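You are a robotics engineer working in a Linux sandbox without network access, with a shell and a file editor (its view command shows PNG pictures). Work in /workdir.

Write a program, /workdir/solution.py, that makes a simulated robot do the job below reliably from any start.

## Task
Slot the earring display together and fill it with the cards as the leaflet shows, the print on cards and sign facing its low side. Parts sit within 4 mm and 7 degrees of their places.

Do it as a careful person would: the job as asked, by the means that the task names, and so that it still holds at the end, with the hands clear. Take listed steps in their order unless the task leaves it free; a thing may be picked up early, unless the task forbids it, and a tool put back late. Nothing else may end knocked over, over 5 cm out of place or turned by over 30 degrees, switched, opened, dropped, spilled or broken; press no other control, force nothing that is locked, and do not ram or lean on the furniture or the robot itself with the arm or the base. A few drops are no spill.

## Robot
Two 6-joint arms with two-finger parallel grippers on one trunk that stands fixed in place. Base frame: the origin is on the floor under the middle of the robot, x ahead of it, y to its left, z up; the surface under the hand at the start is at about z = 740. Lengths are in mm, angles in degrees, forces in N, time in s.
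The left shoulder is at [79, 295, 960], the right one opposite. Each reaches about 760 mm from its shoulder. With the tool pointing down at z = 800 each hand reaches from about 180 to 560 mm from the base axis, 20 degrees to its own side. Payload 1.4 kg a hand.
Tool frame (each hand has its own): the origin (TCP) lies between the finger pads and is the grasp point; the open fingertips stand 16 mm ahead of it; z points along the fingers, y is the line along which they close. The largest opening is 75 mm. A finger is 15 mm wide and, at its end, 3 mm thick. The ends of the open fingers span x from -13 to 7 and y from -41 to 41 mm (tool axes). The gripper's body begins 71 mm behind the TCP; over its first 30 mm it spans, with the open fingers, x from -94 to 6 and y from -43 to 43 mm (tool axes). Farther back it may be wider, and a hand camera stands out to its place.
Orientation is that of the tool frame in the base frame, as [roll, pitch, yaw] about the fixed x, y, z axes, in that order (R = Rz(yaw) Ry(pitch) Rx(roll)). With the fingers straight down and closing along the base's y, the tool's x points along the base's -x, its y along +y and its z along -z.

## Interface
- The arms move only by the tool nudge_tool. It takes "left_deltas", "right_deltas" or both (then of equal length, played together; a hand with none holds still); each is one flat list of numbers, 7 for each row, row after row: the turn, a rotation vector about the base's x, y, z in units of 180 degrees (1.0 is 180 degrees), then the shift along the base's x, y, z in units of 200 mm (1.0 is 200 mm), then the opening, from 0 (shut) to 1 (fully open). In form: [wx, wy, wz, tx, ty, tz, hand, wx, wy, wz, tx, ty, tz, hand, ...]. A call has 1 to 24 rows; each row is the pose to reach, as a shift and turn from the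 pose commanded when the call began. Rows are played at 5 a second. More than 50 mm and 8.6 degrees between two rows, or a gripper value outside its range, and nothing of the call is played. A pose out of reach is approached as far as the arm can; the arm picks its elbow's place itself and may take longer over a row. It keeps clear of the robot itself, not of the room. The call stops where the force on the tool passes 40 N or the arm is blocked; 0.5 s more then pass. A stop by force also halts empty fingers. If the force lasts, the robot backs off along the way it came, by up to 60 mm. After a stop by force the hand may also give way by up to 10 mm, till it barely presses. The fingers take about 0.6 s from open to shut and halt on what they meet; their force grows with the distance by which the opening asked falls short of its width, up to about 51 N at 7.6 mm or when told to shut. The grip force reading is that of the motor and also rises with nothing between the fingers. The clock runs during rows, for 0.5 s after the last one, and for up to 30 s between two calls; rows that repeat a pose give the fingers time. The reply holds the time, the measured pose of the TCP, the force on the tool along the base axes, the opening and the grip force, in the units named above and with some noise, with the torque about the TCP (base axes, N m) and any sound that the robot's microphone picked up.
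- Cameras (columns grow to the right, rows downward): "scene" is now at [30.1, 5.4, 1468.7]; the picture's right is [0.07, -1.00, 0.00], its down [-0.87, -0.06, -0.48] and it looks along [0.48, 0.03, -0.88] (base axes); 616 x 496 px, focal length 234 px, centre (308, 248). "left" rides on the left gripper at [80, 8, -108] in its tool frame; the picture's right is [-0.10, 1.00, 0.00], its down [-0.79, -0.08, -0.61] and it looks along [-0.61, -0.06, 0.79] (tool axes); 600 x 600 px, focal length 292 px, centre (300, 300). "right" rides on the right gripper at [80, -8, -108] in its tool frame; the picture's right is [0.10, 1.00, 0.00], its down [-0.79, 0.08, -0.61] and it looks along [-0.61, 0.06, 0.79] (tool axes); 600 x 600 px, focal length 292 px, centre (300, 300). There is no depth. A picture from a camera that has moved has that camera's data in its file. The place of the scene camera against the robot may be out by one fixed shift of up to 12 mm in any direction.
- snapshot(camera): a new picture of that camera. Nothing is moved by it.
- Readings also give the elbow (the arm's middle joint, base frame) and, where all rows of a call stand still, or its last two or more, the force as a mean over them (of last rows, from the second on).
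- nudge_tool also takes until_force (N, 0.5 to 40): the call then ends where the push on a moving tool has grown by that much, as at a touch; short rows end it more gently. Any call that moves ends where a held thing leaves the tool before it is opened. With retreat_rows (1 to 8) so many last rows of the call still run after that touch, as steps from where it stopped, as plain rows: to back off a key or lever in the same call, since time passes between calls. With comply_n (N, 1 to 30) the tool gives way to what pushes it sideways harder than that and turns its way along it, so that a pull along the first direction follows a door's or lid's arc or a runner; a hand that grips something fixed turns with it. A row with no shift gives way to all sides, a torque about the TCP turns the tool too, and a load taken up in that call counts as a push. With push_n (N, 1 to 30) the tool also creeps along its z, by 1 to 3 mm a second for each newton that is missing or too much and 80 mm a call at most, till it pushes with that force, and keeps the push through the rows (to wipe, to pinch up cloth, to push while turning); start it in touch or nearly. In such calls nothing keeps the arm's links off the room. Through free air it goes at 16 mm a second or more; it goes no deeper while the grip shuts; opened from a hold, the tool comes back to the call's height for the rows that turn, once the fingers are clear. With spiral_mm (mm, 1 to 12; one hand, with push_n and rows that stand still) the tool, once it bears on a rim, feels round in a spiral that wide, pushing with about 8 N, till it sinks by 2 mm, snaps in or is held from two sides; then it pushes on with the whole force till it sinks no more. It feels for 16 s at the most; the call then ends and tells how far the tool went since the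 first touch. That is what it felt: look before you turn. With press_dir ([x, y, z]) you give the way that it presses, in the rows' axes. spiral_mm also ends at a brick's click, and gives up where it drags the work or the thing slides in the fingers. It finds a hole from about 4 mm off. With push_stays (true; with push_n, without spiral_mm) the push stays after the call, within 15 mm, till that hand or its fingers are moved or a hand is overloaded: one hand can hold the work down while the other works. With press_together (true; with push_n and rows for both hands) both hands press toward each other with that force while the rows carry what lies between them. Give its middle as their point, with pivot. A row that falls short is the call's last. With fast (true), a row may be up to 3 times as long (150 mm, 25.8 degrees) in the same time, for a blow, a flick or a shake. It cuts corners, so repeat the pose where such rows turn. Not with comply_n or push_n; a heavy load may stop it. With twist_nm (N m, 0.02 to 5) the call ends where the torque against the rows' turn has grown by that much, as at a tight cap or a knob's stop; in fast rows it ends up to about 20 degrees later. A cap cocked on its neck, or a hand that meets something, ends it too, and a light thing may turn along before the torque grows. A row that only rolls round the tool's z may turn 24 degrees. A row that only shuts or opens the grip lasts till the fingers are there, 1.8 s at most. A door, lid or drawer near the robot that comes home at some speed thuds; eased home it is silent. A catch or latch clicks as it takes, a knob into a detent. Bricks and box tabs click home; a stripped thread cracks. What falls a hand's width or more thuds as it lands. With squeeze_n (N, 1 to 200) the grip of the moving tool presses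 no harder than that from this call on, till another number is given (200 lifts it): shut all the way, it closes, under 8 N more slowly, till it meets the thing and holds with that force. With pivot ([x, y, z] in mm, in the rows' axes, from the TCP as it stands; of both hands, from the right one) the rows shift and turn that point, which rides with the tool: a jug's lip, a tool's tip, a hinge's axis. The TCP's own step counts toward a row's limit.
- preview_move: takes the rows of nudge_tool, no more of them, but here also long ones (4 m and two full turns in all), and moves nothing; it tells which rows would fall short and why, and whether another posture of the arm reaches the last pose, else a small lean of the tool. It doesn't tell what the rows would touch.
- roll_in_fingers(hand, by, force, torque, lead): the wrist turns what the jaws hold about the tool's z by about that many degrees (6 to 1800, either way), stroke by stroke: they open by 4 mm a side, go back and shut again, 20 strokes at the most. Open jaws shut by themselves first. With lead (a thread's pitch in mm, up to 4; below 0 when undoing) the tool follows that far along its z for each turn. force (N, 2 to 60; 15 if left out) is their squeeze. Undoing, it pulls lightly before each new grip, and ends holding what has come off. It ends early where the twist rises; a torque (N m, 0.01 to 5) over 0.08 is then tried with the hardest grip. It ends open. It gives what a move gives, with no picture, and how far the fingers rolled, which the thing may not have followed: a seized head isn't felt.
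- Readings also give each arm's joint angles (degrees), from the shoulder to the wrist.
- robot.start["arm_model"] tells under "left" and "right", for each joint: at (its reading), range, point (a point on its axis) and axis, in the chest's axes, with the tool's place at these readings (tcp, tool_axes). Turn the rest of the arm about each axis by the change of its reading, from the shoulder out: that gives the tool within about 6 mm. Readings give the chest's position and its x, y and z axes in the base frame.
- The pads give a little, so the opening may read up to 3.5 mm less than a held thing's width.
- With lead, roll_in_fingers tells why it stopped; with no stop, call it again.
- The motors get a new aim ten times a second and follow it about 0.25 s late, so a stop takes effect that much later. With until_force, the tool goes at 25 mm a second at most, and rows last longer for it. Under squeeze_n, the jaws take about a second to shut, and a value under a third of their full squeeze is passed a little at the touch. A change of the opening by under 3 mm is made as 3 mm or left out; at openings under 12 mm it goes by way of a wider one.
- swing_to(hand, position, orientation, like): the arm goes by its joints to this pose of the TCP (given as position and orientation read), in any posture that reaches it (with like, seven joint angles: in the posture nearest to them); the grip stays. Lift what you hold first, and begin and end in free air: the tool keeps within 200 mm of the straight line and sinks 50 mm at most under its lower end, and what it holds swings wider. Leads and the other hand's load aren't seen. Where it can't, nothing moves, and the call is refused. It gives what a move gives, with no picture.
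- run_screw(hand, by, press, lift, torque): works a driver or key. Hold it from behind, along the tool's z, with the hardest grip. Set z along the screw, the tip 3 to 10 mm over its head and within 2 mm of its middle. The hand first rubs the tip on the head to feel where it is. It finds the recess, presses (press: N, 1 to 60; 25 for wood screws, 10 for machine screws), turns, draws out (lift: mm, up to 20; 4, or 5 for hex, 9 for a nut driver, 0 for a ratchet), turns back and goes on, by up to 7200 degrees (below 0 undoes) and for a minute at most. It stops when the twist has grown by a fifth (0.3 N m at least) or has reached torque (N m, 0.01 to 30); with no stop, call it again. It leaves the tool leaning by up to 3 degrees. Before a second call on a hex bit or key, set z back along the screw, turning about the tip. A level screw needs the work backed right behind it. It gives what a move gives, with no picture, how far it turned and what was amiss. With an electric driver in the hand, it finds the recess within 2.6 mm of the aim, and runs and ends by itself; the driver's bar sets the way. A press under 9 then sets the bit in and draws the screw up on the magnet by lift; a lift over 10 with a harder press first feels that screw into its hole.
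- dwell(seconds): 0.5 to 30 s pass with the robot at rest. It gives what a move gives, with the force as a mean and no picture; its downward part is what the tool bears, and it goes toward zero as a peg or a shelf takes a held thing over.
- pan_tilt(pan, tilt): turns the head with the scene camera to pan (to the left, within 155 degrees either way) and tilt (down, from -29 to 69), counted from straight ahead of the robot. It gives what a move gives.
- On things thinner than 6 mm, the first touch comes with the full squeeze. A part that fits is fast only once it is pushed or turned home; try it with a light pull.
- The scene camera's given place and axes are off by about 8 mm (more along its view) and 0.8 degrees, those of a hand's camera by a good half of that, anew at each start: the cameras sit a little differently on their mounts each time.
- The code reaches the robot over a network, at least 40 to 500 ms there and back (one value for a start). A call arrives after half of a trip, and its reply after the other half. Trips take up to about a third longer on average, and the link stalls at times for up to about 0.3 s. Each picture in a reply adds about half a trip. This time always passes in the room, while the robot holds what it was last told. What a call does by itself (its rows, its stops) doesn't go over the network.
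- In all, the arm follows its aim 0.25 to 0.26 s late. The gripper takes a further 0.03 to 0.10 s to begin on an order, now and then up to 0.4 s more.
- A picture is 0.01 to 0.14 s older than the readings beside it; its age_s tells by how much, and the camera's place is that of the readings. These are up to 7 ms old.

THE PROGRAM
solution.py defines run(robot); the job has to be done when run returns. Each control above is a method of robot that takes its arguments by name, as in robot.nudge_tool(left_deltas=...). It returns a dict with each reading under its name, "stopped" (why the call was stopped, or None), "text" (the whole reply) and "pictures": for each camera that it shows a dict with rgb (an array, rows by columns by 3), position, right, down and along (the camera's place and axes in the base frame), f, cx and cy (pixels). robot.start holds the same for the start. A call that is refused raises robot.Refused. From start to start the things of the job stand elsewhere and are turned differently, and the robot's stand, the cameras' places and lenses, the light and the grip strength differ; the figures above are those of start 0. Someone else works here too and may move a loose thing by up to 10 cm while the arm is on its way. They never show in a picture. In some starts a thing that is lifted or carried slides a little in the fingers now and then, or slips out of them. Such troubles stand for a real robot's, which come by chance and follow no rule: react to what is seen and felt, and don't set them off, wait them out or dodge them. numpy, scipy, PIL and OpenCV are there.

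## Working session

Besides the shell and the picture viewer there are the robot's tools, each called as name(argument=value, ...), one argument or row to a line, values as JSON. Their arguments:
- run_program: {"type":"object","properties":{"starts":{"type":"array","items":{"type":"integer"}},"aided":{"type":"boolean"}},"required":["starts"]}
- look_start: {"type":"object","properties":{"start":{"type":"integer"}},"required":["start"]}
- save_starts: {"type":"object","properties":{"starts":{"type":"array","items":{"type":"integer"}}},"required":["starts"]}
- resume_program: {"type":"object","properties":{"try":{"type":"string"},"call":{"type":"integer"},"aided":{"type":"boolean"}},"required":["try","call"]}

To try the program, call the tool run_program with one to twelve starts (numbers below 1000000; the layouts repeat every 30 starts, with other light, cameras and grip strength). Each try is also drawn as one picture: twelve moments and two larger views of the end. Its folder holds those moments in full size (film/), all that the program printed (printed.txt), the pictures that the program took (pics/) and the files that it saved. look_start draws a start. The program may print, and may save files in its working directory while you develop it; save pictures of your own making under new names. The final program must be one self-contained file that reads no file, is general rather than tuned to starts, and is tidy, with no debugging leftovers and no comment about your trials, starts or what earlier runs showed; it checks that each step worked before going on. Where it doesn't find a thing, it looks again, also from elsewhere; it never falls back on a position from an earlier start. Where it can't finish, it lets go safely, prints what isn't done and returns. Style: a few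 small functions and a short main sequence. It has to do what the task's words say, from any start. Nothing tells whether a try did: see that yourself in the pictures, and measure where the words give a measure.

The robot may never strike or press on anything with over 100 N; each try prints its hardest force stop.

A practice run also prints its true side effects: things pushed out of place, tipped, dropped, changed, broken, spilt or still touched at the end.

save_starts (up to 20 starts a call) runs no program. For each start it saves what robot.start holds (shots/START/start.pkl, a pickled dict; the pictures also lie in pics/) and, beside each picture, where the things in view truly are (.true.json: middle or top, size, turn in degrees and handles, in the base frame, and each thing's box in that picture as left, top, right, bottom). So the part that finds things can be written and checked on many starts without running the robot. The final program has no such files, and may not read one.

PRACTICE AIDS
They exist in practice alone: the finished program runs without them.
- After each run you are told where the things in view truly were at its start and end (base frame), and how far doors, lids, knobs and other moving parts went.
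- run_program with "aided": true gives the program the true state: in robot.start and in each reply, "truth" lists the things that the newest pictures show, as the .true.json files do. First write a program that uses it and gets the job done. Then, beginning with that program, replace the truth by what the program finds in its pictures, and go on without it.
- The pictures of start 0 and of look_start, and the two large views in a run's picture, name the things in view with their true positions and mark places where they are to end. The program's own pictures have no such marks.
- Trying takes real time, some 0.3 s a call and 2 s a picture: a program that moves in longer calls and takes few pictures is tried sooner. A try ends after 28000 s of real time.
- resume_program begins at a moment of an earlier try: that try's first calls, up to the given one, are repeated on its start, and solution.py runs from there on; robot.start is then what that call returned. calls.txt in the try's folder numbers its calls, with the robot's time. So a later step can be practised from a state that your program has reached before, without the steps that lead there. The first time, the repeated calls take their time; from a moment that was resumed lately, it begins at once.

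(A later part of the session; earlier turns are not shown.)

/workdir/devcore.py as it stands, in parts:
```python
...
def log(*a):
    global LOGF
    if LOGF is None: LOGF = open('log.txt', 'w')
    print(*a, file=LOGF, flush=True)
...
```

run_program(
  starts=[53,41,1,2,6,7,3,9,12,16,20,25],
)

```text
start 53: the program ran to its end; ended at 2303 s after 1040 calls; force stops 0; side effects: none; picture: runs/035_start53/film.png
truly, at the start (base frame, mm): display base middle [403.0, -81.0, 751.0], turned -177.0 degrees; stepped side middle [433.0, -387.0, 834.0], turned -91.0 degrees; stepped side middle [433.0, -438.0, 834.0], turned -91.0 degrees; slotted rail middle [198.0, 162.0, 749.0], turned -91.0 degrees; slotted rail middle [185.0, -142.0, 749.0], turned 80.0 degrees; slotted rail middle [246.0, 221.0, 749.0], turned 91.0 degrees; green earring card middle [383.0, 196.0, 775.0], turned -94.0 degrees; green earring card middle [330.0, 266.0, 775.0], turned -94.0 degrees; green earring card middle [436.0, 126.0, 775.0], turned -94.0 degrees; yellow earring card middle [320.0, 135.0, 775.0], turned -94.0 degrees; yellow earring card middle [446.0, 258.0, 775.0], turned -94.0 degrees; yellow earring card middle [388.0, 262.0, 775.0], turned -94.0 degrees; red earring card middle [441.0, 192.0, 775.0], turned -94.0 degrees; red earring card middle [378.0, 131.0, 775.0], turned -94.0 degrees; red earring card middle [325.0, 201.0, 775.0], turned -94.0 degrees; blue sign middle [434.0, -335.0, 768.0], turned 179.0 degrees
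truly, at the end (base frame, mm): display base middle [357.0, -62.0, 751.0], turned -106.0 degrees; stepped side middle [383.0, 33.0, 836.0], turned -106.0 degrees; stepped side middle [330.0, -157.0, 836.0], turned -106.0 degrees; slotted rail middle [307.0, -48.0, 781.0], turned -106.0 degrees; slotted rail middle [391.0, -72.0, 841.0], turned 74.0 degrees; slotted rail middle [349.0, -60.0, 811.0], turned 74.0 degrees; green earring card middle [319.0, 14.0, 809.0], turned -106.0 degrees; green earring card middle [288.0, -106.0, 809.0], turned -106.0 degrees; green earring card middle [304.0, -47.0, 809.0], turned -106.0 degrees; yellow earring card middle [329.0, -119.0, 839.0], turned -106.0 degrees; yellow earring card middle [345.0, -58.0, 839.0], turned -106.0 degrees; yellow earring card middle [366.0, 1.0, 839.0], turned -106.0 degrees; red earring card middle [408.0, -13.0, 869.0], turned -106.0 degrees; red earring card middle [387.0, -71.0, 869.0], turned -106.0 degrees; red earring card middle [374.0, -132.0, 869.0], turned -106.0 degrees; blue sign middle [416.0, -78.0, 932.0], turned -106.0 degrees
done 10 t 2302 real 3295 []

start 41: the program ran to its end; ended at 1211 s after 433 calls; force stops 0; side effects: none; picture: runs/035_start41/film.png
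truly, at the start (base frame, mm): display base middle [470.0, -16.0, 751.0], turned 7.0 degrees; stepped side middle [411.0, -255.0, 834.0], turned -107.0 degrees; stepped side middle [395.0, -305.0, 834.0], turned -107.0 degrees; slotted rail middle [223.0, 224.0, 749.0], turned -94.0 degrees; slotted rail middle [220.0, -34.0, 749.0], turned -94.0 degrees; slotted rail middle [275.0, 132.0, 749.0], turned 94.0 degrees; green earring card middle [474.0, 217.0, 775.0], turned -107.0 degrees; green earring card middle [438.0, 298.0, 775.0], turned -107.0 degrees; green earring card middle [510.0, 137.0, 775.0], turned -107.0 degrees; yellow earring card middle [399.0, 171.0, 775.0], turned -107.0 degrees; yellow earring card middle [548.0, 264.0, 775.0], turned -107.0 degrees; yellow earring card middle [493.0, 281.0, 775.0], turned -107.0 degrees; red earring card middle [529.0, 200.0, 775.0], turned -107.0 degrees; red earring card middle [454.0, 154.0, 775.0], turned -107.0 degrees; red earring card middle [418.0, 234.0, 775.0], turned -107.0 degrees; blue sign middle [426.0, -205.0, 768.0], turned 163.0 degrees
truly, at the end (base frame, mm): display base middle [274.0, -343.0, 761.0], turned -12.0 degrees; stepped side middle [173.0, -335.0, 845.0], turned -12.0 degrees; stepped side middle [508.0, -64.0, 743.0], turned 156.0 degrees; slotted rail middle [245.0, 311.0, 749.0], turned -91.0 degrees; slotted rail middle [478.0, 396.0, 749.0], turned 4.0 degrees; slotted rail middle [303.0, 287.0, 749.0], turned -92.0 degrees; green earring card middle [474.0, 217.0, 775.0], turned -107.0 degrees; green earring card middle [438.0, 298.0, 775.0], turned -107.0 degrees; green earring card middle [510.0, 137.0, 775.0], turned -107.0 degrees; yellow earring card middle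 [399.0, 171.0, 775.0], turned -107.0 degrees; yellow earring card middle [548.0, 264.0, 775.0], turned -107.0 degrees; yellow earring card middle [493.0, 281.0, 775.0], turned -107.0 degrees; red earring card middle [529.0, 200.0, 775.0], turned -107.0 degrees; red earring card middle [454.0, 154.0, 775.0], turned -107.0 degrees; red earring card middle [418.0, 234.0, 775.0], turned -107.0 degrees; blue sign middle [425.0, -213.0, 768.0], turned 166.0 degrees
FAILED in 2 Trouble('the base is nowhere to be seen')

start 1: the program ran to its end; ended at 3845 s after 1706 calls; force stops 0; side effects: none; picture: runs/035_start1/film.png
truly, at the start (base frame, mm): display base middle [543.0, -88.0, 751.0], turned -94.0 degrees; stepped side middle [436.0, -308.0, 834.0], turned -88.0 degrees; stepped side middle [438.0, -360.0, 834.0], turned -88.0 degrees; slotted rail middle [316.0, 239.0, 749.0], turned -105.0 degrees; slotted rail middle [282.0, -67.0, 749.0], turned -100.0 degrees; slotted rail middle [380.0, -58.0, 749.0], turned 112.0 degrees; green earring card middle [469.0, 201.0, 775.0], turned -92.0 degrees; green earring card middle [413.0, 269.0, 775.0], turned -92.0 degrees; green earring card middle [525.0, 133.0, 775.0], turned -92.0 degrees; yellow earring card middle [409.0, 137.0, 775.0], turned -92.0 degrees; yellow earring card middle [529.0, 265.0, 775.0], turned -92.0 degrees; yellow earring card middle [471.0, 267.0, 775.0], turned -92.0 degrees; red earring card middle [527.0, 199.0, 775.0], turned -92.0 degrees; red earring card middle [467.0, 135.0, 775.0], turned -92.0 degrees; red earring card middle [411.0, 203.0, 775.0], turned -92.0 degrees; blue sign middle [434.0, -256.0, 768.0], turned -178.0 degrees
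truly, at the end (base frame, mm): display base middle [399.0, -77.0, 751.0], turned -96.0 degrees; stepped side middle [410.0, 22.0, 836.0], turned -96.0 degrees; stepped side middle [387.0, -178.0, 836.0], turned -96.0 degrees; slotted rail middle [390.0, -77.0, 811.0], turned 84.0 degrees; slotted rail middle [434.0, -82.0, 841.0], turned -97.0 degrees; slotted rail middle [347.0, -72.0, 781.0], turned 83.0 degrees; green earring card middle [343.0, -71.0, 809.0], turned -97.0 degrees; green earring card middle [354.0, -10.0, 809.0], turned -97.0 degrees; green earring card middle [336.0, -133.0, 809.0], turned -97.0 degrees; yellow earring card middle [381.0, -137.0, 839.0], turned -96.0 degrees; yellow earring card middle [393.0, -14.0, 839.0], turned -96.0 degrees; yellow earring card middle [388.0, -76.0, 839.0], turned -97.0 degrees; red earring card middle [439.0, -20.0, 869.0], turned -97.0 degrees; red earring card middle [430.0, -81.0, 869.0], turned -97.0 degrees; red earring card middle [423.0, -143.0, 869.0], turned -97.0 degrees; blue sign middle [276.0, -170.0, 741.0], turned -92.0 degrees
FAILED in 8 Trouble('there is no good grip on the sign')

start 2: the program ran to its end; ended at 1155 s after 402 calls; force stops 0; side effects: display rail on the floor; picture: runs/035_start2/film.png
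truly, at the start (base frame, mm): display base middle [553.0, 49.0, 751.0], turned -107.0 degrees; stepped side middle [584.0, -238.0, 834.0], turned -93.0 degrees; stepped side middle [581.0, -290.0, 834.0], turned -93.0 degrees; slotted rail middle [620.0, 407.0, 749.0], turned 82.0 degrees; slotted rail middle [352.0, 3.0, 749.0], turned -88.0 degrees; slotted rail middle [398.0, 160.0, 749.0], turned -90.0 degrees; green earring card middle [497.0, 326.0, 775.0], turned -90.0 degrees; green earring card middle [439.0, 391.0, 775.0], turned -90.0 degrees; green earring card middle [556.0, 260.0, 775.0], turned -90.0 degrees; yellow earring card middle [440.0, 259.0, 775.0], turned -90.0 degrees; yellow earring card middle [555.0, 392.0, 775.0], turned -90.0 degrees; yellow earring card middle [497.0, 392.0, 775.0], turned -90.0 degrees; red earring card middle [555.0, 326.0, 775.0], turned -90.0 degrees; red earring card middle [498.0, 260.0, 775.0], turned -90.0 degrees; red earring card middle [439.0, 325.0, 775.0], turned -90.0 degrees; blue sign middle [586.0, -186.0, 768.0], turned 177.0 degrees
truly, at the end (base frame, mm): display base middle [389.0, -11.0, 751.0], turned -95.0 degrees; stepped side middle [397.0, 88.0, 836.0], turned -94.0 degrees; stepped side middle [381.0, -111.0, 836.0], turned -95.0 degrees; slotted rail middle [620.0, 407.0, 749.0], turned 82.0 degrees; slotted rail middle [340.0, 307.0, 749.0], turned -89.0 degrees; green earring card middle [497.0, 326.0, 775.0], turned -90.0 degrees; green earring card middle [439.0, 391.0, 775.0], turned -90.0 degrees; green earring card middle [556.0, 260.0, 775.0], turned -90.0 degrees; yellow earring card middle [440.0, 259.0, 775.0], turned -90.0 degrees; yellow earring card middle [555.0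, 392.0, 775.0], turned -90.0 degrees; yellow earring card middle [497.0, 392.0, 775.0], turned -90.0 degrees; red earring card middle [555.0, 326.0, 775.0], turned -90.0 degrees; red earring card middle [498.0, 260.0, 775.0], turned -90.0 degrees; red earring card middle [439.0, 325.0, 775.0], turned -90.0 degrees; blue sign middle [586.0, -186.0, 768.0], turned 177.0 degrees; red bangle middle [370.0, -552.0, 744.0], turned 100.0 degrees
FAILED in 3 Trouble('no way to look at the rail')

start 6: the program ran to its end; ended at 3894 s after 1941 calls; force stops 0; side effects: none; picture: runs/035_start6/film.png
truly, at the start (base frame, mm): display base middle [565.0, -168.0, 751.0], turned -115.0 degrees; stepped side middle [477.0, -440.0, 834.0], turned -83.0 degrees; stepped side middle [484.0, -491.0, 834.0], turned -83.0 degrees; slotted rail middle [333.0, 77.0, 749.0], turned 91.0 degrees; slotted rail middle [338.0, -200.0, 749.0], turned -84.0 degrees; slotted rail middle [393.0, -21.0, 749.0], turned -89.0 degrees; green earring card middle [528.0, 145.0, 775.0], turned -101.0 degrees; green earring card middle [484.0, 221.0, 775.0], turned -101.0 degrees; green earring card middle [571.0, 69.0, 775.0], turned -101.0 degrees; yellow earring card middle [458.0, 92.0, 775.0], turned -101.0 degrees; yellow earring card middle [598.0, 198.0, 775.0], turned -101.0 degrees; yellow earring card middle [541.0, 210.0, 775.0], turned -101.0 degrees; red earring card middle [584.0, 133.0, 775.0], turned -101.0 degrees; red earring card middle [515.0, 80.0, 775.0], turned -101.0 degrees; red earring card middle [471.0, 156.0, 775.0], turned -101.0 degrees; blue sign middle [471.0, -388.0, 768.0], turned -173.0 degrees
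truly, at the end (base frame, mm): display base middle [442.0, -98.0, 751.0], turned -97.0 degrees; stepped side middle [455.0, -1.0, 836.0], turned -97.0 degrees; stepped side middle [430.0, -197.0, 836.0], turned -97.0 degrees; slotted rail middle [434.0, -98.0, 811.0], turned -97.0 degrees; slotted rail middle [391.0, -91.0, 781.0], turned -97.0 degrees; slotted rail middle [478.0, -103.0, 841.0], turned -97.0 degrees; green earring card middle [379.0, -151.0, 809.0], turned -97.0 degrees; green earring card middle [388.0, -90.0, 809.0], turned -97.0 degrees; green earring card middle [394.0, -28.0, 809.0], turned -97.0 degrees; yellow earring card middle [433.0, -98.0, 839.0], turned -97.0 degrees; yellow earring card middle [439.0, -36.0, 839.0], turned -97.0 degrees; yellow earring card middle [427.0, -159.0, 839.0], turned -97.0 degrees; red earring card middle [419.0, 61.0, 743.0], turned -106.0 degrees; red earring card middle [474.0, -103.0, 869.0], turned -97.0 degrees; red earring card middle [468.0, -165.0, 869.0], turned -97.0 degrees; blue sign middle [504.0, -105.0, 932.0], turned -97.0 degrees
done 10 t 3893 real 4944 ['red card']

start 7: the program ran to its end; ended at 312 s after 104 calls; force stops 0; side effects: none; picture: runs/035_start7/film.png
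truly, at the start (base frame, mm): display base middle [465.0, -55.0, 751.0], turned -67.0 degrees; stepped side middle [391.0, -315.0, 834.0], turned -85.0 degrees; stepped side middle [395.0, -367.0, 834.0], turned -85.0 degrees; slotted rail middle [348.0, 231.0, 749.0], turned 91.0 degrees; slotted rail middle [301.0, -72.0, 749.0], turned -80.0 degrees; slotted rail middle [690.0, 229.0, 749.0], turned 72.0 degrees; green earring card middle [501.0, 237.0, 775.0], turned -92.0 degrees; green earring card middle [446.0, 305.0, 775.0], turned -92.0 degrees; green earring card middle [557.0, 169.0, 775.0], turned -92.0 degrees; yellow earring card middle [441.0, 173.0, 775.0], turned -92.0 degrees; yellow earring card middle [562.0, 301.0, 775.0], turned -92.0 degrees; yellow earring card middle [504.0, 303.0, 775.0], turned -92.0 degrees; red earring card middle [559.0, 235.0, 775.0], turned -92.0 degrees; red earring card middle [499.0, 171.0, 775.0], turned -92.0 degrees; red earring card middle [443.0, 239.0, 775.0], turned -92.0 degrees; blue sign middle [386.0, -263.0, 768.0], turned -175.0 degrees
truly, at the end (base frame, mm): display base middle [465.0, -55.0, 751.0], turned -67.0 degrees; stepped side middle [391.0, -315.0, 834.0], turned -85.0 degrees; stepped side middle [395.0, -367.0, 834.0], turned -85.0 degrees; slotted rail middle [348.0, 231.0, 749.0], turned 91.0 degrees; slotted rail middle [264.0, 133.0, 749.0], turned -78.0 degrees; slotted rail middle [690.0, 229.0, 749.0], turned 72.0 degrees; green earring card middle [501.0, 237.0, 775.0], turned -92.0 degrees; green earring card middle [446.0, 305.0, 775.0], turned -92.0 degrees; green earring card middle [557.0, 169.0, 775.0], turned -92.0 degrees; yellow earring card middle [441.0,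 173.0, 775.0], turned -92.0 degrees; yellow earring card middle [562.0, 301.0, 775.0], turned -92.0 degrees; yellow earring card middle [504.0, 303.0, 775.0], turned -92.0 degrees; red earring card middle [559.0, 235.0, 775.0], turned -92.0 degrees; red earring card middle [499.0, 171.0, 775.0], turned -92.0 degrees; red earring card middle [443.0, 239.0, 775.0], turned -92.0 degrees; blue sign middle [386.0, -263.0, 768.0], turned -175.0 degrees
FAILED in 1 Trouble('there is no place within reach to build the display')

start 3: the program ran to its end; ended at 2562 s after 1063 calls; force stops 0; side effects: none; picture: runs/035_start3/film.png
truly, at the start (base frame, mm): display base middle [488.0, 23.0, 751.0], turned 149.0 degrees; stepped side middle [354.0, -226.0, 834.0], turned -99.0 degrees; stepped side middle [346.0, -277.0, 834.0], turned -99.0 degrees; slotted rail middle [249.0, 292.0, 749.0], turned -84.0 degrees; slotted rail middle [250.0, 38.0, 749.0], turned -79.0 degrees; slotted rail middle [317.0, 236.0, 749.0], turned -89.0 degrees; green earring card middle [444.0, 298.0, 775.0], turned -78.0 degrees; green earring card middle [374.0, 351.0, 775.0], turned -78.0 degrees; green earring card middle [515.0, 246.0, 775.0], turned -78.0 degrees; yellow earring card middle [401.0, 222.0, 775.0], turned -78.0 degrees; yellow earring card middle [488.0, 375.0, 775.0], turned -78.0 degrees; yellow earring card middle [431.0, 363.0, 775.0], turned -78.0 degrees; red earring card middle [501.0, 310.0, 775.0], turned -78.0 degrees; red earring card middle [458.0, 234.0, 775.0], turned -78.0 degrees; red earring card middle [388.0, 287.0, 775.0], turned -78.0 degrees; blue sign middle [362.0, -175.0, 768.0], turned 171.0 degrees
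truly, at the end (base frame, mm): display base middle [405.0, -23.0, 751.0], turned 82.0 degrees; stepped side middle [418.0, 76.0, 836.0], turned -98.0 degrees; stepped side middle [391.0, -122.0, 836.0], turned -98.0 degrees; slotted rail middle [353.0, -16.0, 781.0], turned 82.0 degrees; slotted rail middle [440.0, -28.0, 841.0], turned 82.0 degrees; slotted rail middle [397.0, -22.0, 811.0], turned 82.0 degrees; green earring card middle [353.0, -16.0, 809.0], turned -98.0 degrees; green earring card middle [342.0, -77.0, 809.0], turned -98.0 degrees; green earring card middle [358.0, 46.0, 809.0], turned -98.0 degrees; yellow earring card middle [397.0, -22.0, 839.0], turned -98.0 degrees; yellow earring card middle [384.0, -84.0, 839.0], turned -98.0 degrees; yellow earring card middle [403.0, 39.0, 839.0], turned -98.0 degrees; red earring card middle [445.0, 34.0, 869.0], turned -98.0 degrees; red earring card middle [436.0, -27.0, 869.0], turned -98.0 degrees; red earring card middle [428.0, -88.0, 869.0], turned -98.0 degrees; blue sign middle [466.0, -32.0, 932.0], turned -98.0 degrees
done 10 t 2561 real 3370 []

start 9: the program ran to its end; ended at 2020 s after 912 calls; force stops 0; side effects: none; picture: runs/035_start9/film.png
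truly, at the start (base frame, mm): display base middle [484.0, -21.0, 751.0], turned 9.0 degrees; stepped side middle [447.0, -218.0, 834.0], turned -94.0 degrees; stepped side middle [443.0, -270.0, 834.0], turned -94.0 degrees; slotted rail middle [245.0, 274.0, 749.0], turned -96.0 degrees; slotted rail middle [282.0, -131.0, 749.0], turned 99.0 degrees; slotted rail middle [323.0, 190.0, 749.0], turned -91.0 degrees; green earring card middle [431.0, 266.0, 775.0], turned -86.0 degrees; green earring card middle [369.0, 328.0, 775.0], turned -86.0 degrees; green earring card middle [494.0, 205.0, 775.0], turned -86.0 degrees; yellow earring card middle [378.0, 196.0, 775.0], turned -86.0 degrees; yellow earring card middle [484.0, 336.0, 775.0], turned -86.0 degrees; yellow earring card middle [426.0, 332.0, 775.0], turned -86.0 degrees; red earring card middle [489.0, 271.0, 775.0], turned -86.0 degrees; red earring card middle [436.0, 201.0, 775.0], turned -86.0 degrees; red earring card middle [373.0, 262.0, 775.0], turned -86.0 degrees; blue sign middle [450.0, -166.0, 768.0], turned 176.0 degrees
truly, at the end (base frame, mm): display base middle [408.0, -8.0, 751.0], turned 79.0 degrees; stepped side middle [427.0, 89.0, 836.0], turned -101.0 degrees; stepped side middle [389.0, -105.0, 836.0], turned -101.0 degrees; slotted rail middle [357.0, 2.0, 781.0], turned -101.0 degrees; slotted rail middle [443.0, -15.0, 842.0], turned 79.0 degrees; slotted rail middle [400.0, -6.0, 811.0], turned -101.0 degrees; green earring card middle [349.0, 285.0, 775.0], turned -110.0 degrees; green earring card middle [320.0, 366.0, 775.0], turned -110.0 degrees; green earring card middle [381.0, 203.0, 775.0], turned -110.0 degrees; yellow earring card middle [274.0,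 242.0, 775.0], turned -110.0 degrees; yellow earring card middle [425.0, 327.0, 775.0], turned -110.0 degrees; yellow earring card middle [371.0, 348.0, 775.0], turned -110.0 degrees; red earring card middle [331.0, 218.0, 783.0], turned -109.0 degrees; red earring card middle [327.0, 224.0, 775.0], turned -110.0 degrees; red earring card middle [295.0, 305.0, 775.0], turned -110.0 degrees; blue sign middle [450.0, -166.0, 768.0], turned 176.0 degrees
FAILED in 4 Trouble('the red card could not be taken')

start 12: the program ran to its end; ended at 1560 s after 736 calls; force stops 0; side effects: none; picture: runs/035_start12/film.png
truly, at the start (base frame, mm): display base middle [594.0, 80.0, 751.0], turned 169.0 degrees; stepped side middle [603.0, -145.0, 834.0], turned -84.0 degrees; stepped side middle [609.0, -196.0, 834.0], turned -84.0 degrees; slotted rail middle [336.0, 295.0, 749.0], turned -93.0 degrees; slotted rail middle [406.0, -186.0, 749.0], turned 88.0 degrees; slotted rail middle [390.0, 141.0, 749.0], turned -85.0 degrees; green earring card middle [511.0, 319.0, 775.0], turned -97.0 degrees; green earring card middle [461.0, 392.0, 775.0], turned -97.0 degrees; green earring card middle [560.0, 247.0, 775.0], turned -97.0 degrees; yellow earring card middle [445.0, 261.0, 775.0], turned -97.0 degrees; yellow earring card middle [577.0, 378.0, 775.0], turned -97.0 degrees; yellow earring card middle [519.0, 385.0, 775.0], turned -97.0 degrees; red earring card middle [568.0, 312.0, 775.0], turned -97.0 degrees; red earring card middle [503.0, 254.0, 775.0], turned -97.0 degrees; red earring card middle [453.0, 327.0, 775.0], turned -97.0 degrees; blue sign middle [597.0, -93.0, 768.0], turned -174.0 degrees
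truly, at the end (base frame, mm): display base middle [397.0, 5.0, 751.0], turned -100.0 degrees; stepped side middle [414.0, 102.0, 836.0], turned -100.0 degrees; stepped side middle [379.0, -93.0, 836.0], turned -100.0 degrees; slotted rail middle [389.0, 6.0, 811.0], turned -100.0 degrees; slotted rail middle [432.0, -2.0, 841.0], turned -100.0 degrees; slotted rail middle [345.0, 14.0, 781.0], turned -100.0 degrees; green earring card middle [507.0, 321.0, 775.0], turned -97.0 degrees; green earring card middle [458.0, 393.0, 775.0], turned -97.0 degrees; green earring card middle [556.0, 248.0, 775.0], turned -97.0 degrees; yellow earring card middle [441.0, 262.0, 775.0], turned -97.0 degrees; yellow earring card middle [396.0, 68.0, 839.0], turned -100.0 degrees; yellow earring card middle [375.0, 185.0, 743.0], turned 3.0 degrees; red earring card middle [440.0, 60.0, 869.0], turned -100.0 degrees; red earring card middle [419.0, -62.0, 869.0], turned -100.0 degrees; red earring card middle [432.0, -1.0, 869.0], turned -100.0 degrees; blue sign middle [597.0, -93.0, 768.0], turned -174.0 degrees
FAILED in 5 Trouble('the yellow card cannot be handed over')

start 16: the program ran to its end; ended at 477 s after 151 calls; force stops 0; side effects: none; picture: runs/035_start16/film.png
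truly, at the start (base frame, mm): display base middle [510.0, -66.0, 751.0], turned -83.0 degrees; stepped side middle [554.0, -296.0, 834.0], turned -89.0 degrees; stepped side middle [555.0, -348.0, 834.0], turned -89.0 degrees; slotted rail middle [301.0, 203.0, 749.0], turned -85.0 degrees; slotted rail middle [274.0, -43.0, 749.0], turned -83.0 degrees; slotted rail middle [348.0, 72.0, 749.0], turned -89.0 degrees; green earring card middle [542.0, 209.0, 775.0], turned -114.0 degrees; green earring card middle [517.0, 293.0, 775.0], turned -114.0 degrees; green earring card middle [568.0, 125.0, 775.0], turned -114.0 degrees; yellow earring card middle [462.0, 172.0, 775.0], turned -114.0 degrees; yellow earring card middle [622.0, 245.0, 775.0], turned -114.0 degrees; yellow earring card middle [569.0, 269.0, 775.0], turned -114.0 degrees; red earring card middle [595.0, 185.0, 775.0], turned -114.0 degrees; red earring card middle [515.0, 148.0, 775.0], turned -114.0 degrees; red earring card middle [489.0, 233.0, 775.0], turned -114.0 degrees; blue sign middle [553.0, -244.0, 768.0], turned -179.0 degrees
truly, at the end (base frame, mm): display base middle [510.0, -66.0, 751.0], turned -83.0 degrees; stepped side middle [554.0, -296.0, 834.0], turned -89.0 degrees; stepped side middle [555.0, -348.0, 834.0], turned -89.0 degrees; slotted rail middle [301.0, 203.0, 749.0], turned -85.0 degrees; slotted rail middle [392.0, 413.0, 759.0], turned -40.0 degrees; slotted rail middle [348.0, 72.0, 749.0], turned -89.0 degrees; green earring card middle [542.0, 209.0, 775.0], turned -114.0 degrees; green earring card middle [517.0, 293.0, 775.0], turned -114.0 degrees; green earring card middle [568.0, 125.0, 775.0], turned -114.0 degrees; yellow earring card middle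 [462.0, 172.0, 775.0], turned -114.0 degrees; yellow earring card middle [622.0, 245.0, 775.0], turned -114.0 degrees; yellow earring card middle [569.0, 269.0, 775.0], turned -114.0 degrees; red earring card middle [595.0, 185.0, 775.0], turned -114.0 degrees; red earring card middle [515.0, 148.0, 775.0], turned -114.0 degrees; red earring card middle [489.0, 233.0, 775.0], turned -114.0 degrees; blue sign middle [553.0, -244.0, 768.0], turned -179.0 degrees
FAILED in 1 Trouble('there is no place within reach to build the display')

start 20: the program ran to its end; ended at 1620 s after 788 calls; force stops 0; side effects: none; picture: runs/035_start20/film.png
truly, at the start (base frame, mm): display base middle [511.0, -51.0, 751.0], turned -86.0 degrees; stepped side middle [439.0, -312.0, 834.0], turned -96.0 degrees; stepped side middle [434.0, -363.0, 834.0], turned -96.0 degrees; slotted rail middle [287.0, 202.0, 749.0], turned 86.0 degrees; slotted rail middle [285.0, -42.0, 749.0], turned -83.0 degrees; slotted rail middle [348.0, -27.0, 749.0], turned -90.0 degrees; green earring card middle [505.0, 222.0, 775.0], turned -121.0 degrees; green earring card middle [489.0, 309.0, 775.0], turned -121.0 degrees; green earring card middle [521.0, 136.0, 775.0], turned -121.0 degrees; yellow earring card middle [422.0, 195.0, 775.0], turned -121.0 degrees; yellow earring card middle [589.0, 249.0, 775.0], turned -121.0 degrees; yellow earring card middle [539.0, 279.0, 775.0], turned -121.0 degrees; red earring card middle [555.0, 193.0, 775.0], turned -121.0 degrees; red earring card middle [472.0, 165.0, 775.0], turned -121.0 degrees; red earring card middle [455.0, 252.0, 775.0], turned -121.0 degrees; blue sign middle [444.0, -260.0, 768.0], turned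 174.0 degrees
truly, at the end (base frame, mm): display base middle [384.0, -87.0, 751.0], turned -84.0 degrees; stepped side middle [374.0, 12.0, 836.0], turned -84.0 degrees; stepped side middle [393.0, -186.0, 836.0], turned -84.0 degrees; slotted rail middle [420.0, -83.0, 841.0], turned 95.0 degrees; slotted rail middle [332.0, -92.0, 781.0], turned -84.0 degrees; slotted rail middle [376.0, -88.0, 811.0], turned -85.0 degrees; green earring card middle [464.0, 168.0, 775.0], turned -120.0 degrees; green earring card middle [449.0, 254.0, 775.0], turned -120.0 degrees; green earring card middle [483.0, 82.0, 775.0], turned -120.0 degrees; yellow earring card middle [342.0, 340.0, 743.0], turned -27.0 degrees; yellow earring card middle [373.0, -87.0, 839.0], turned -85.0 degrees; yellow earring card middle [367.0, -26.0, 839.0], turned -84.0 degrees; red earring card middle [410.0, -22.0, 869.0], turned -85.0 degrees; red earring card middle [419.0, -83.0, 869.0], turned -85.0 degrees; red earring card middle [423.0, -145.0, 869.0], turned -85.0 degrees; blue sign middle [444.0, -260.0, 768.0], turned 174.0 degrees
FAILED in 5 Trouble('the yellow card cannot be handed over')

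start 25: the program ran to its end; ended at 2249 s after 934 calls; force stops 0; side effects: display red is still touched; picture: runs/035_start25/film.png
truly, at the start (base frame, mm): display base middle [477.0, -23.0, 751.0], turned -39.0 degrees; stepped side middle [452.0, -281.0, 834.0], turned -96.0 degrees; stepped side middle [447.0, -332.0, 834.0], turned -96.0 degrees; slotted rail middle [258.0, 240.0, 749.0], turned -90.0 degrees; slotted rail middle [243.0, -28.0, 749.0], turned 100.0 degrees; slotted rail middle [308.0, 101.0, 749.0], turned -90.0 degrees; green earring card middle [507.0, 279.0, 775.0], turned -87.0 degrees; green earring card middle [446.0, 342.0, 775.0], turned -87.0 degrees; green earring card middle [568.0, 215.0, 775.0], turned -87.0 degrees; yellow earring card middle [452.0, 210.0, 775.0], turned -87.0 degrees; yellow earring card middle [562.0, 347.0, 775.0], turned -87.0 degrees; yellow earring card middle [504.0, 344.0, 775.0], turned -87.0 degrees; red earring card middle [565.0, 281.0, 775.0], turned -87.0 degrees; red earring card middle [510.0, 213.0, 775.0], turned -87.0 degrees; red earring card middle [449.0, 276.0, 775.0], turned -87.0 degrees; blue sign middle [457.0, -229.0, 768.0], turned 174.0 degrees
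truly, at the end (base frame, mm): display base middle [399.0, -33.0, 751.0], turned -86.0 degrees; stepped side middle [392.0, 66.0, 836.0], turned -86.0 degrees; stepped side middle [406.0, -131.0, 836.0], turned -86.0 degrees; slotted rail middle [347.0, -37.0, 781.0], turned 94.0 degrees; slotted rail middle [435.0, -30.0, 841.0], turned 94.0 degrees; slotted rail middle [391.0, -33.0, 813.0], turned -86.0 degrees; green earring card middle [506.0, 278.0, 775.0], turned -88.0 degrees; green earring card middle [444.0, 342.0, 775.0], turned -88.0 degrees; green earring card middle [566.0, 214.0, 775.0], turned -88.0 degrees; yellow earring card middle [451.0, 210.0, 775.0], turned -88.0 degrees; yellow earring card middle [560.0, 347.0, 775.0], turned -88.0 degrees; yellow earring card middle [502.0, 344.0, 775.0], turned -88.0 degrees; red earring card middle [431.0, -30.0, 869.0], turned -86.0 degrees; red earring card middle [222.0, -510.0, 1015.0], turned 126.0 degrees; red earring card middle [447.0, 276.0, 775.0], turned -88.0 degrees; blue sign middle [457.0, -229.0, 768.0], turned 174.0 degrees
FAILED in 4 Trouble('the red card cannot be made out')
```

```bash
cd /workdir; cat > rl.sh <<'E'
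#!/bin/bash
# rl.sh RUN : rescue digest
grep -h "FUSE\|TROUBLE\|RECOVER\|find_fallen\|hand_over\|transfer\| pinch \|^STEP\|GIVE UP\|TEXT.*out of\|^  RESEAT" /workdir/runs/*$1/log.txt | grep -v "log(" | sed 's/ cpu[0-9 ]*$//; s/ real [0-9]*//; s/; the commanded.*//; s/arm was stopped//; s/ None$//' | cut -c1-${2:-140} | awk '/RECOVER/{printf "R%s ", $2; next} /^STEP/{printf "[%s] ", $2; next} /RESEAT/{printf "rs "; next} {print}'
E
for s in 53 3 7 16 2; do echo "== $s"; ./rl.sh 035_start$s; echo; done
```

```text
== 53
[0] [1]   FUSE rail 69
  TROUBLE the right : INJECTED slip
R61  82 t294 find_fallen rail mid[223.0 -146.5 749.0] x[2.6 9.7 -0.0] y[-9.7 2.6 0.1] z[0.1 -0.0 10.0] orientedTrue
[2] [3] rs rs rs [4] [5]   FUSE yellow card 133
  TROUBLE the left : INJECTED slip
R599  611 t1337 find_fallen yellow card mid[432.7 202.1 760.6] x[3.4 -9.4 0.1] y[-0.2 0.1 10.0] z[-9.4 -3.4 -0.1] orientedFalse
 618 t1356 pinch yellow card left True w41.6/42 F[-2.2 0.1 2.3]
 625 t1380 transfer left [0.0 0.0 59.0] tilt-0 flip1 q[-23.0, 30.0, 85.0, 62.0, -49.0, -45.0]
 639 t1413 pinch yellow card right True w0.8/1.5 F[-0.6 1.4 0.7]
 643 t1426 hand_over yellow card now right
  FUSE yellow card 58
  TROUBLE the left : INJECTED slip
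R685   TROUBLE the yellow card has fallen out of sight
R716  735 t1653 find_fallen yellow card mid[387.7 264.4 775.0] x[-0.8 -10.0 -0.0] y[9.9 -0.8 0.9] z[-0.9 0.0 10.0] orientedTrue
[6]   FUSE green card 124
  TROUBLE the left : INJECTED slip
R827  840 t1876 find_fallen green card mid[377.0 152.0 760.5] x[0.8 10.0 -0.0] y[0.1 0.0 10.0] z[10.0 -0.8 -0.1] orientedFalse
 849 t1899 pinch green card left True w41.6/42 F[-2.0 0.5 1.1]
 857 t1924 transfer left [0.0 0.0 59.0] tilt-0 flip1 q[-21.0, 37.0, 82.0, 61.0, -67.0, -46.0]
 871 t1952 pinch green card right True w0.6/1.5 F[0.2 0.9 1.4]
 875 t1966 hand_over green card now right
[7] [8] [9] 
== 3
[0] [1] [2]   FUSE side 19
  TROUBLE the right : INJECTED slip
R77   FUSE side 61
  TROUBLE the right : INJECTED slip
R129  153 t423 find_fallen side mid[390.5 -225.7 777.3] x[9.9 -1.7 -0.0] y[0.6 3.7 -9.3] z[1.5 9.1 3.7] orientedTrue
 165 t463 pinch side right True w54.9/56 F[0.7 -1.0 2.4]
 172 t489 transfer right [25.0 0.0 95.0] tilt39 flip0 q[22.0, 3.0, 137.0, -18.0, 61.0, -41.0]
 187 t532 pinch side left True w5.1/6 F[-0.6 2.0 0.1]
 191 t547 hand_over side now left
[3]   FUSE rail 369
  TROUBLE the right : INJECTED slip
R235  264 t744 find_fallen rail mid[440.1 -42.4 847.8] x[1.4 9.9 0.0] y[-9.0 1.2 -4.1] z[-4.1 0.5 9.1] orientedTrue
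  FUSE rail 377
  TROUBLE the left : INJECTED slip
R333  355 t974 find_fallen rail mid[343.0 259.0 759.4] x[-1.9 -9.8 -0.4] y[-9.7 1.9 -1.5] z[1.6 0.1 -9.9] orientedFalse
 366 t1008 pinch rail left True w17.4/18 F[-0.6 -1.0 2.6]
 373 t1030 transfer left [-60.0 0.0 20.0] tilt0 flip0 q[-3.0, 7.0, 135.0, -59.0, -73.0, 58.0]
 387 t1063 pinch rail right True w17.4/18 F[-1.4 -1.1 0.0]
 391 t1080 hand_over rail now right
rs rs rs [4] [5]   FUSE yellow card 154
  TROUBLE the left : INJECTED slip
R673  687 t1693 find_fallen yellow card mid[459.5 364.2 757.8] x[-2.6 9.7 0.3] y[-1.5 -0.7 9.9] z[9.6 2.5 1.6] orientedFalse
 695 t1716 pinch yellow card left True w41.7/42 F[-1.0 0.6 1.3]
 702 t1738 transfer left [0.0 0.0 59.0] tilt-20 flip1 q[-28.0, 20.0, 107.0, 23.0, -53.0, -57.0]
 716 t1771 pinch yellow card right True w0.6/1.5 F[-1.2 0.5 1.0]
 720 t1785 hand_over yellow card now right
[6] [7] [8]   FUSE sign 373
  TROUBLE the right : INJECTED slip
R953  966 t2308 find_fallen sign mid[459.5 -180.7 761.6] x[-7.3 -6.8 -0.0] y[0.7 -0.8 9.9] z[-6.8 7.3 1.1] orientedFalse
 976 t2331 pinch sign right True w43.5/44 F[-3.0 -2.0 5.2]
 983 t2357 transfer right [-25.0 0.0 42.0] tilt36 flip1 q[30.0, 18.0, 113.0, 3.0, 44.0, 16.0]
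 998 t2394 pinch sign left True w2.1/3 F[0.0 0.9 1.6]
 1002 t2408 hand_over sign now left
[9] 
== 7
[0] [1]   FUSE rail 54
  TROUBLE the left : INJECTED slip
R41  54 t174 find_fallen rail mid[300.0 -68.7 746.3] x[1.7 -9.8 -0.3] y[9.4 1.6 2.9] z[-2.8 -0.7 9.6] orientedTrue
  TROUBLE there is no place within reach to build the display
R63   TROUBLE there is no place within reach to build the display
R70   TROUBLE there is no place within reach to build the display
R74   TROUBLE there is no place within reach to build the display
R78   TROUBLE there is no place within reach to build the display
R82   TROUBLE there is no place within reach to build the display
R86   TROUBLE there is no place within reach to build the display
GIVE UP

== 16
[0] [1]   FUSE rail 173
  TROUBLE the right : INJECTED slip
R43  62 t213 find_fallen rail mid[361.4 -119.6 749.0] x[-3.7 -9.3 0.1] y[0.0 -0.1 -10.0] z[9.3 -3.7 0.1] orientedFalse
 72 t241 pinch rail right True w17.4/18 F[0.3 -0.5 2.6]
 96 t325 transfer right [30.0 0.0 20.0] tilt0 flip0 q[34.0, 24.0, 131.0, -74.0, 72.0, -68.0]
 110 t361 pinch rail left True w17.6/18 F[-1.2 0.9 1.1]
 114 t378 hand_over rail now left
  TROUBLE there is no place within reach to build the display
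R114   TROUBLE there is no place within reach to build the display
R120   TROUBLE there is no place within reach to build the display
R124   TROUBLE there is no place within reach to build the display
R128   TROUBLE there is no place within reach to build the display
R132   TROUBLE there is no place within reach to build the display
R136   TROUBLE there is no place within reach to build the display
GIVE UP

== 2
[0] [1] [2] [3]   FUSE rail 202
  TROUBLE the left : INJECTED slip
R190   TROUBLE the rail has fallen out of sight
R220   TROUBLE the rail has fallen out of sight
R251   TROUBLE the rail has fallen out of sight
R282   TROUBLE the rail has fallen out of sight
R312   TROUBLE the rail has fallen out of sight
R343  369 t1060 find_fallen rail mid[618.1 413.3 748.7] x[1.4 9.9 -0.0] y[-9.9 1.4 -0.1] z[-0.1 0.0 10.0] orientedTrue
  FUSE rail 102
  TROUBLE the left : INJECTED slip
R384   TROUBLE no way to look at the rail
    self.find_fallen(part)
  File "solution.py", line 1714, in find_fallen
GIVE UP
```

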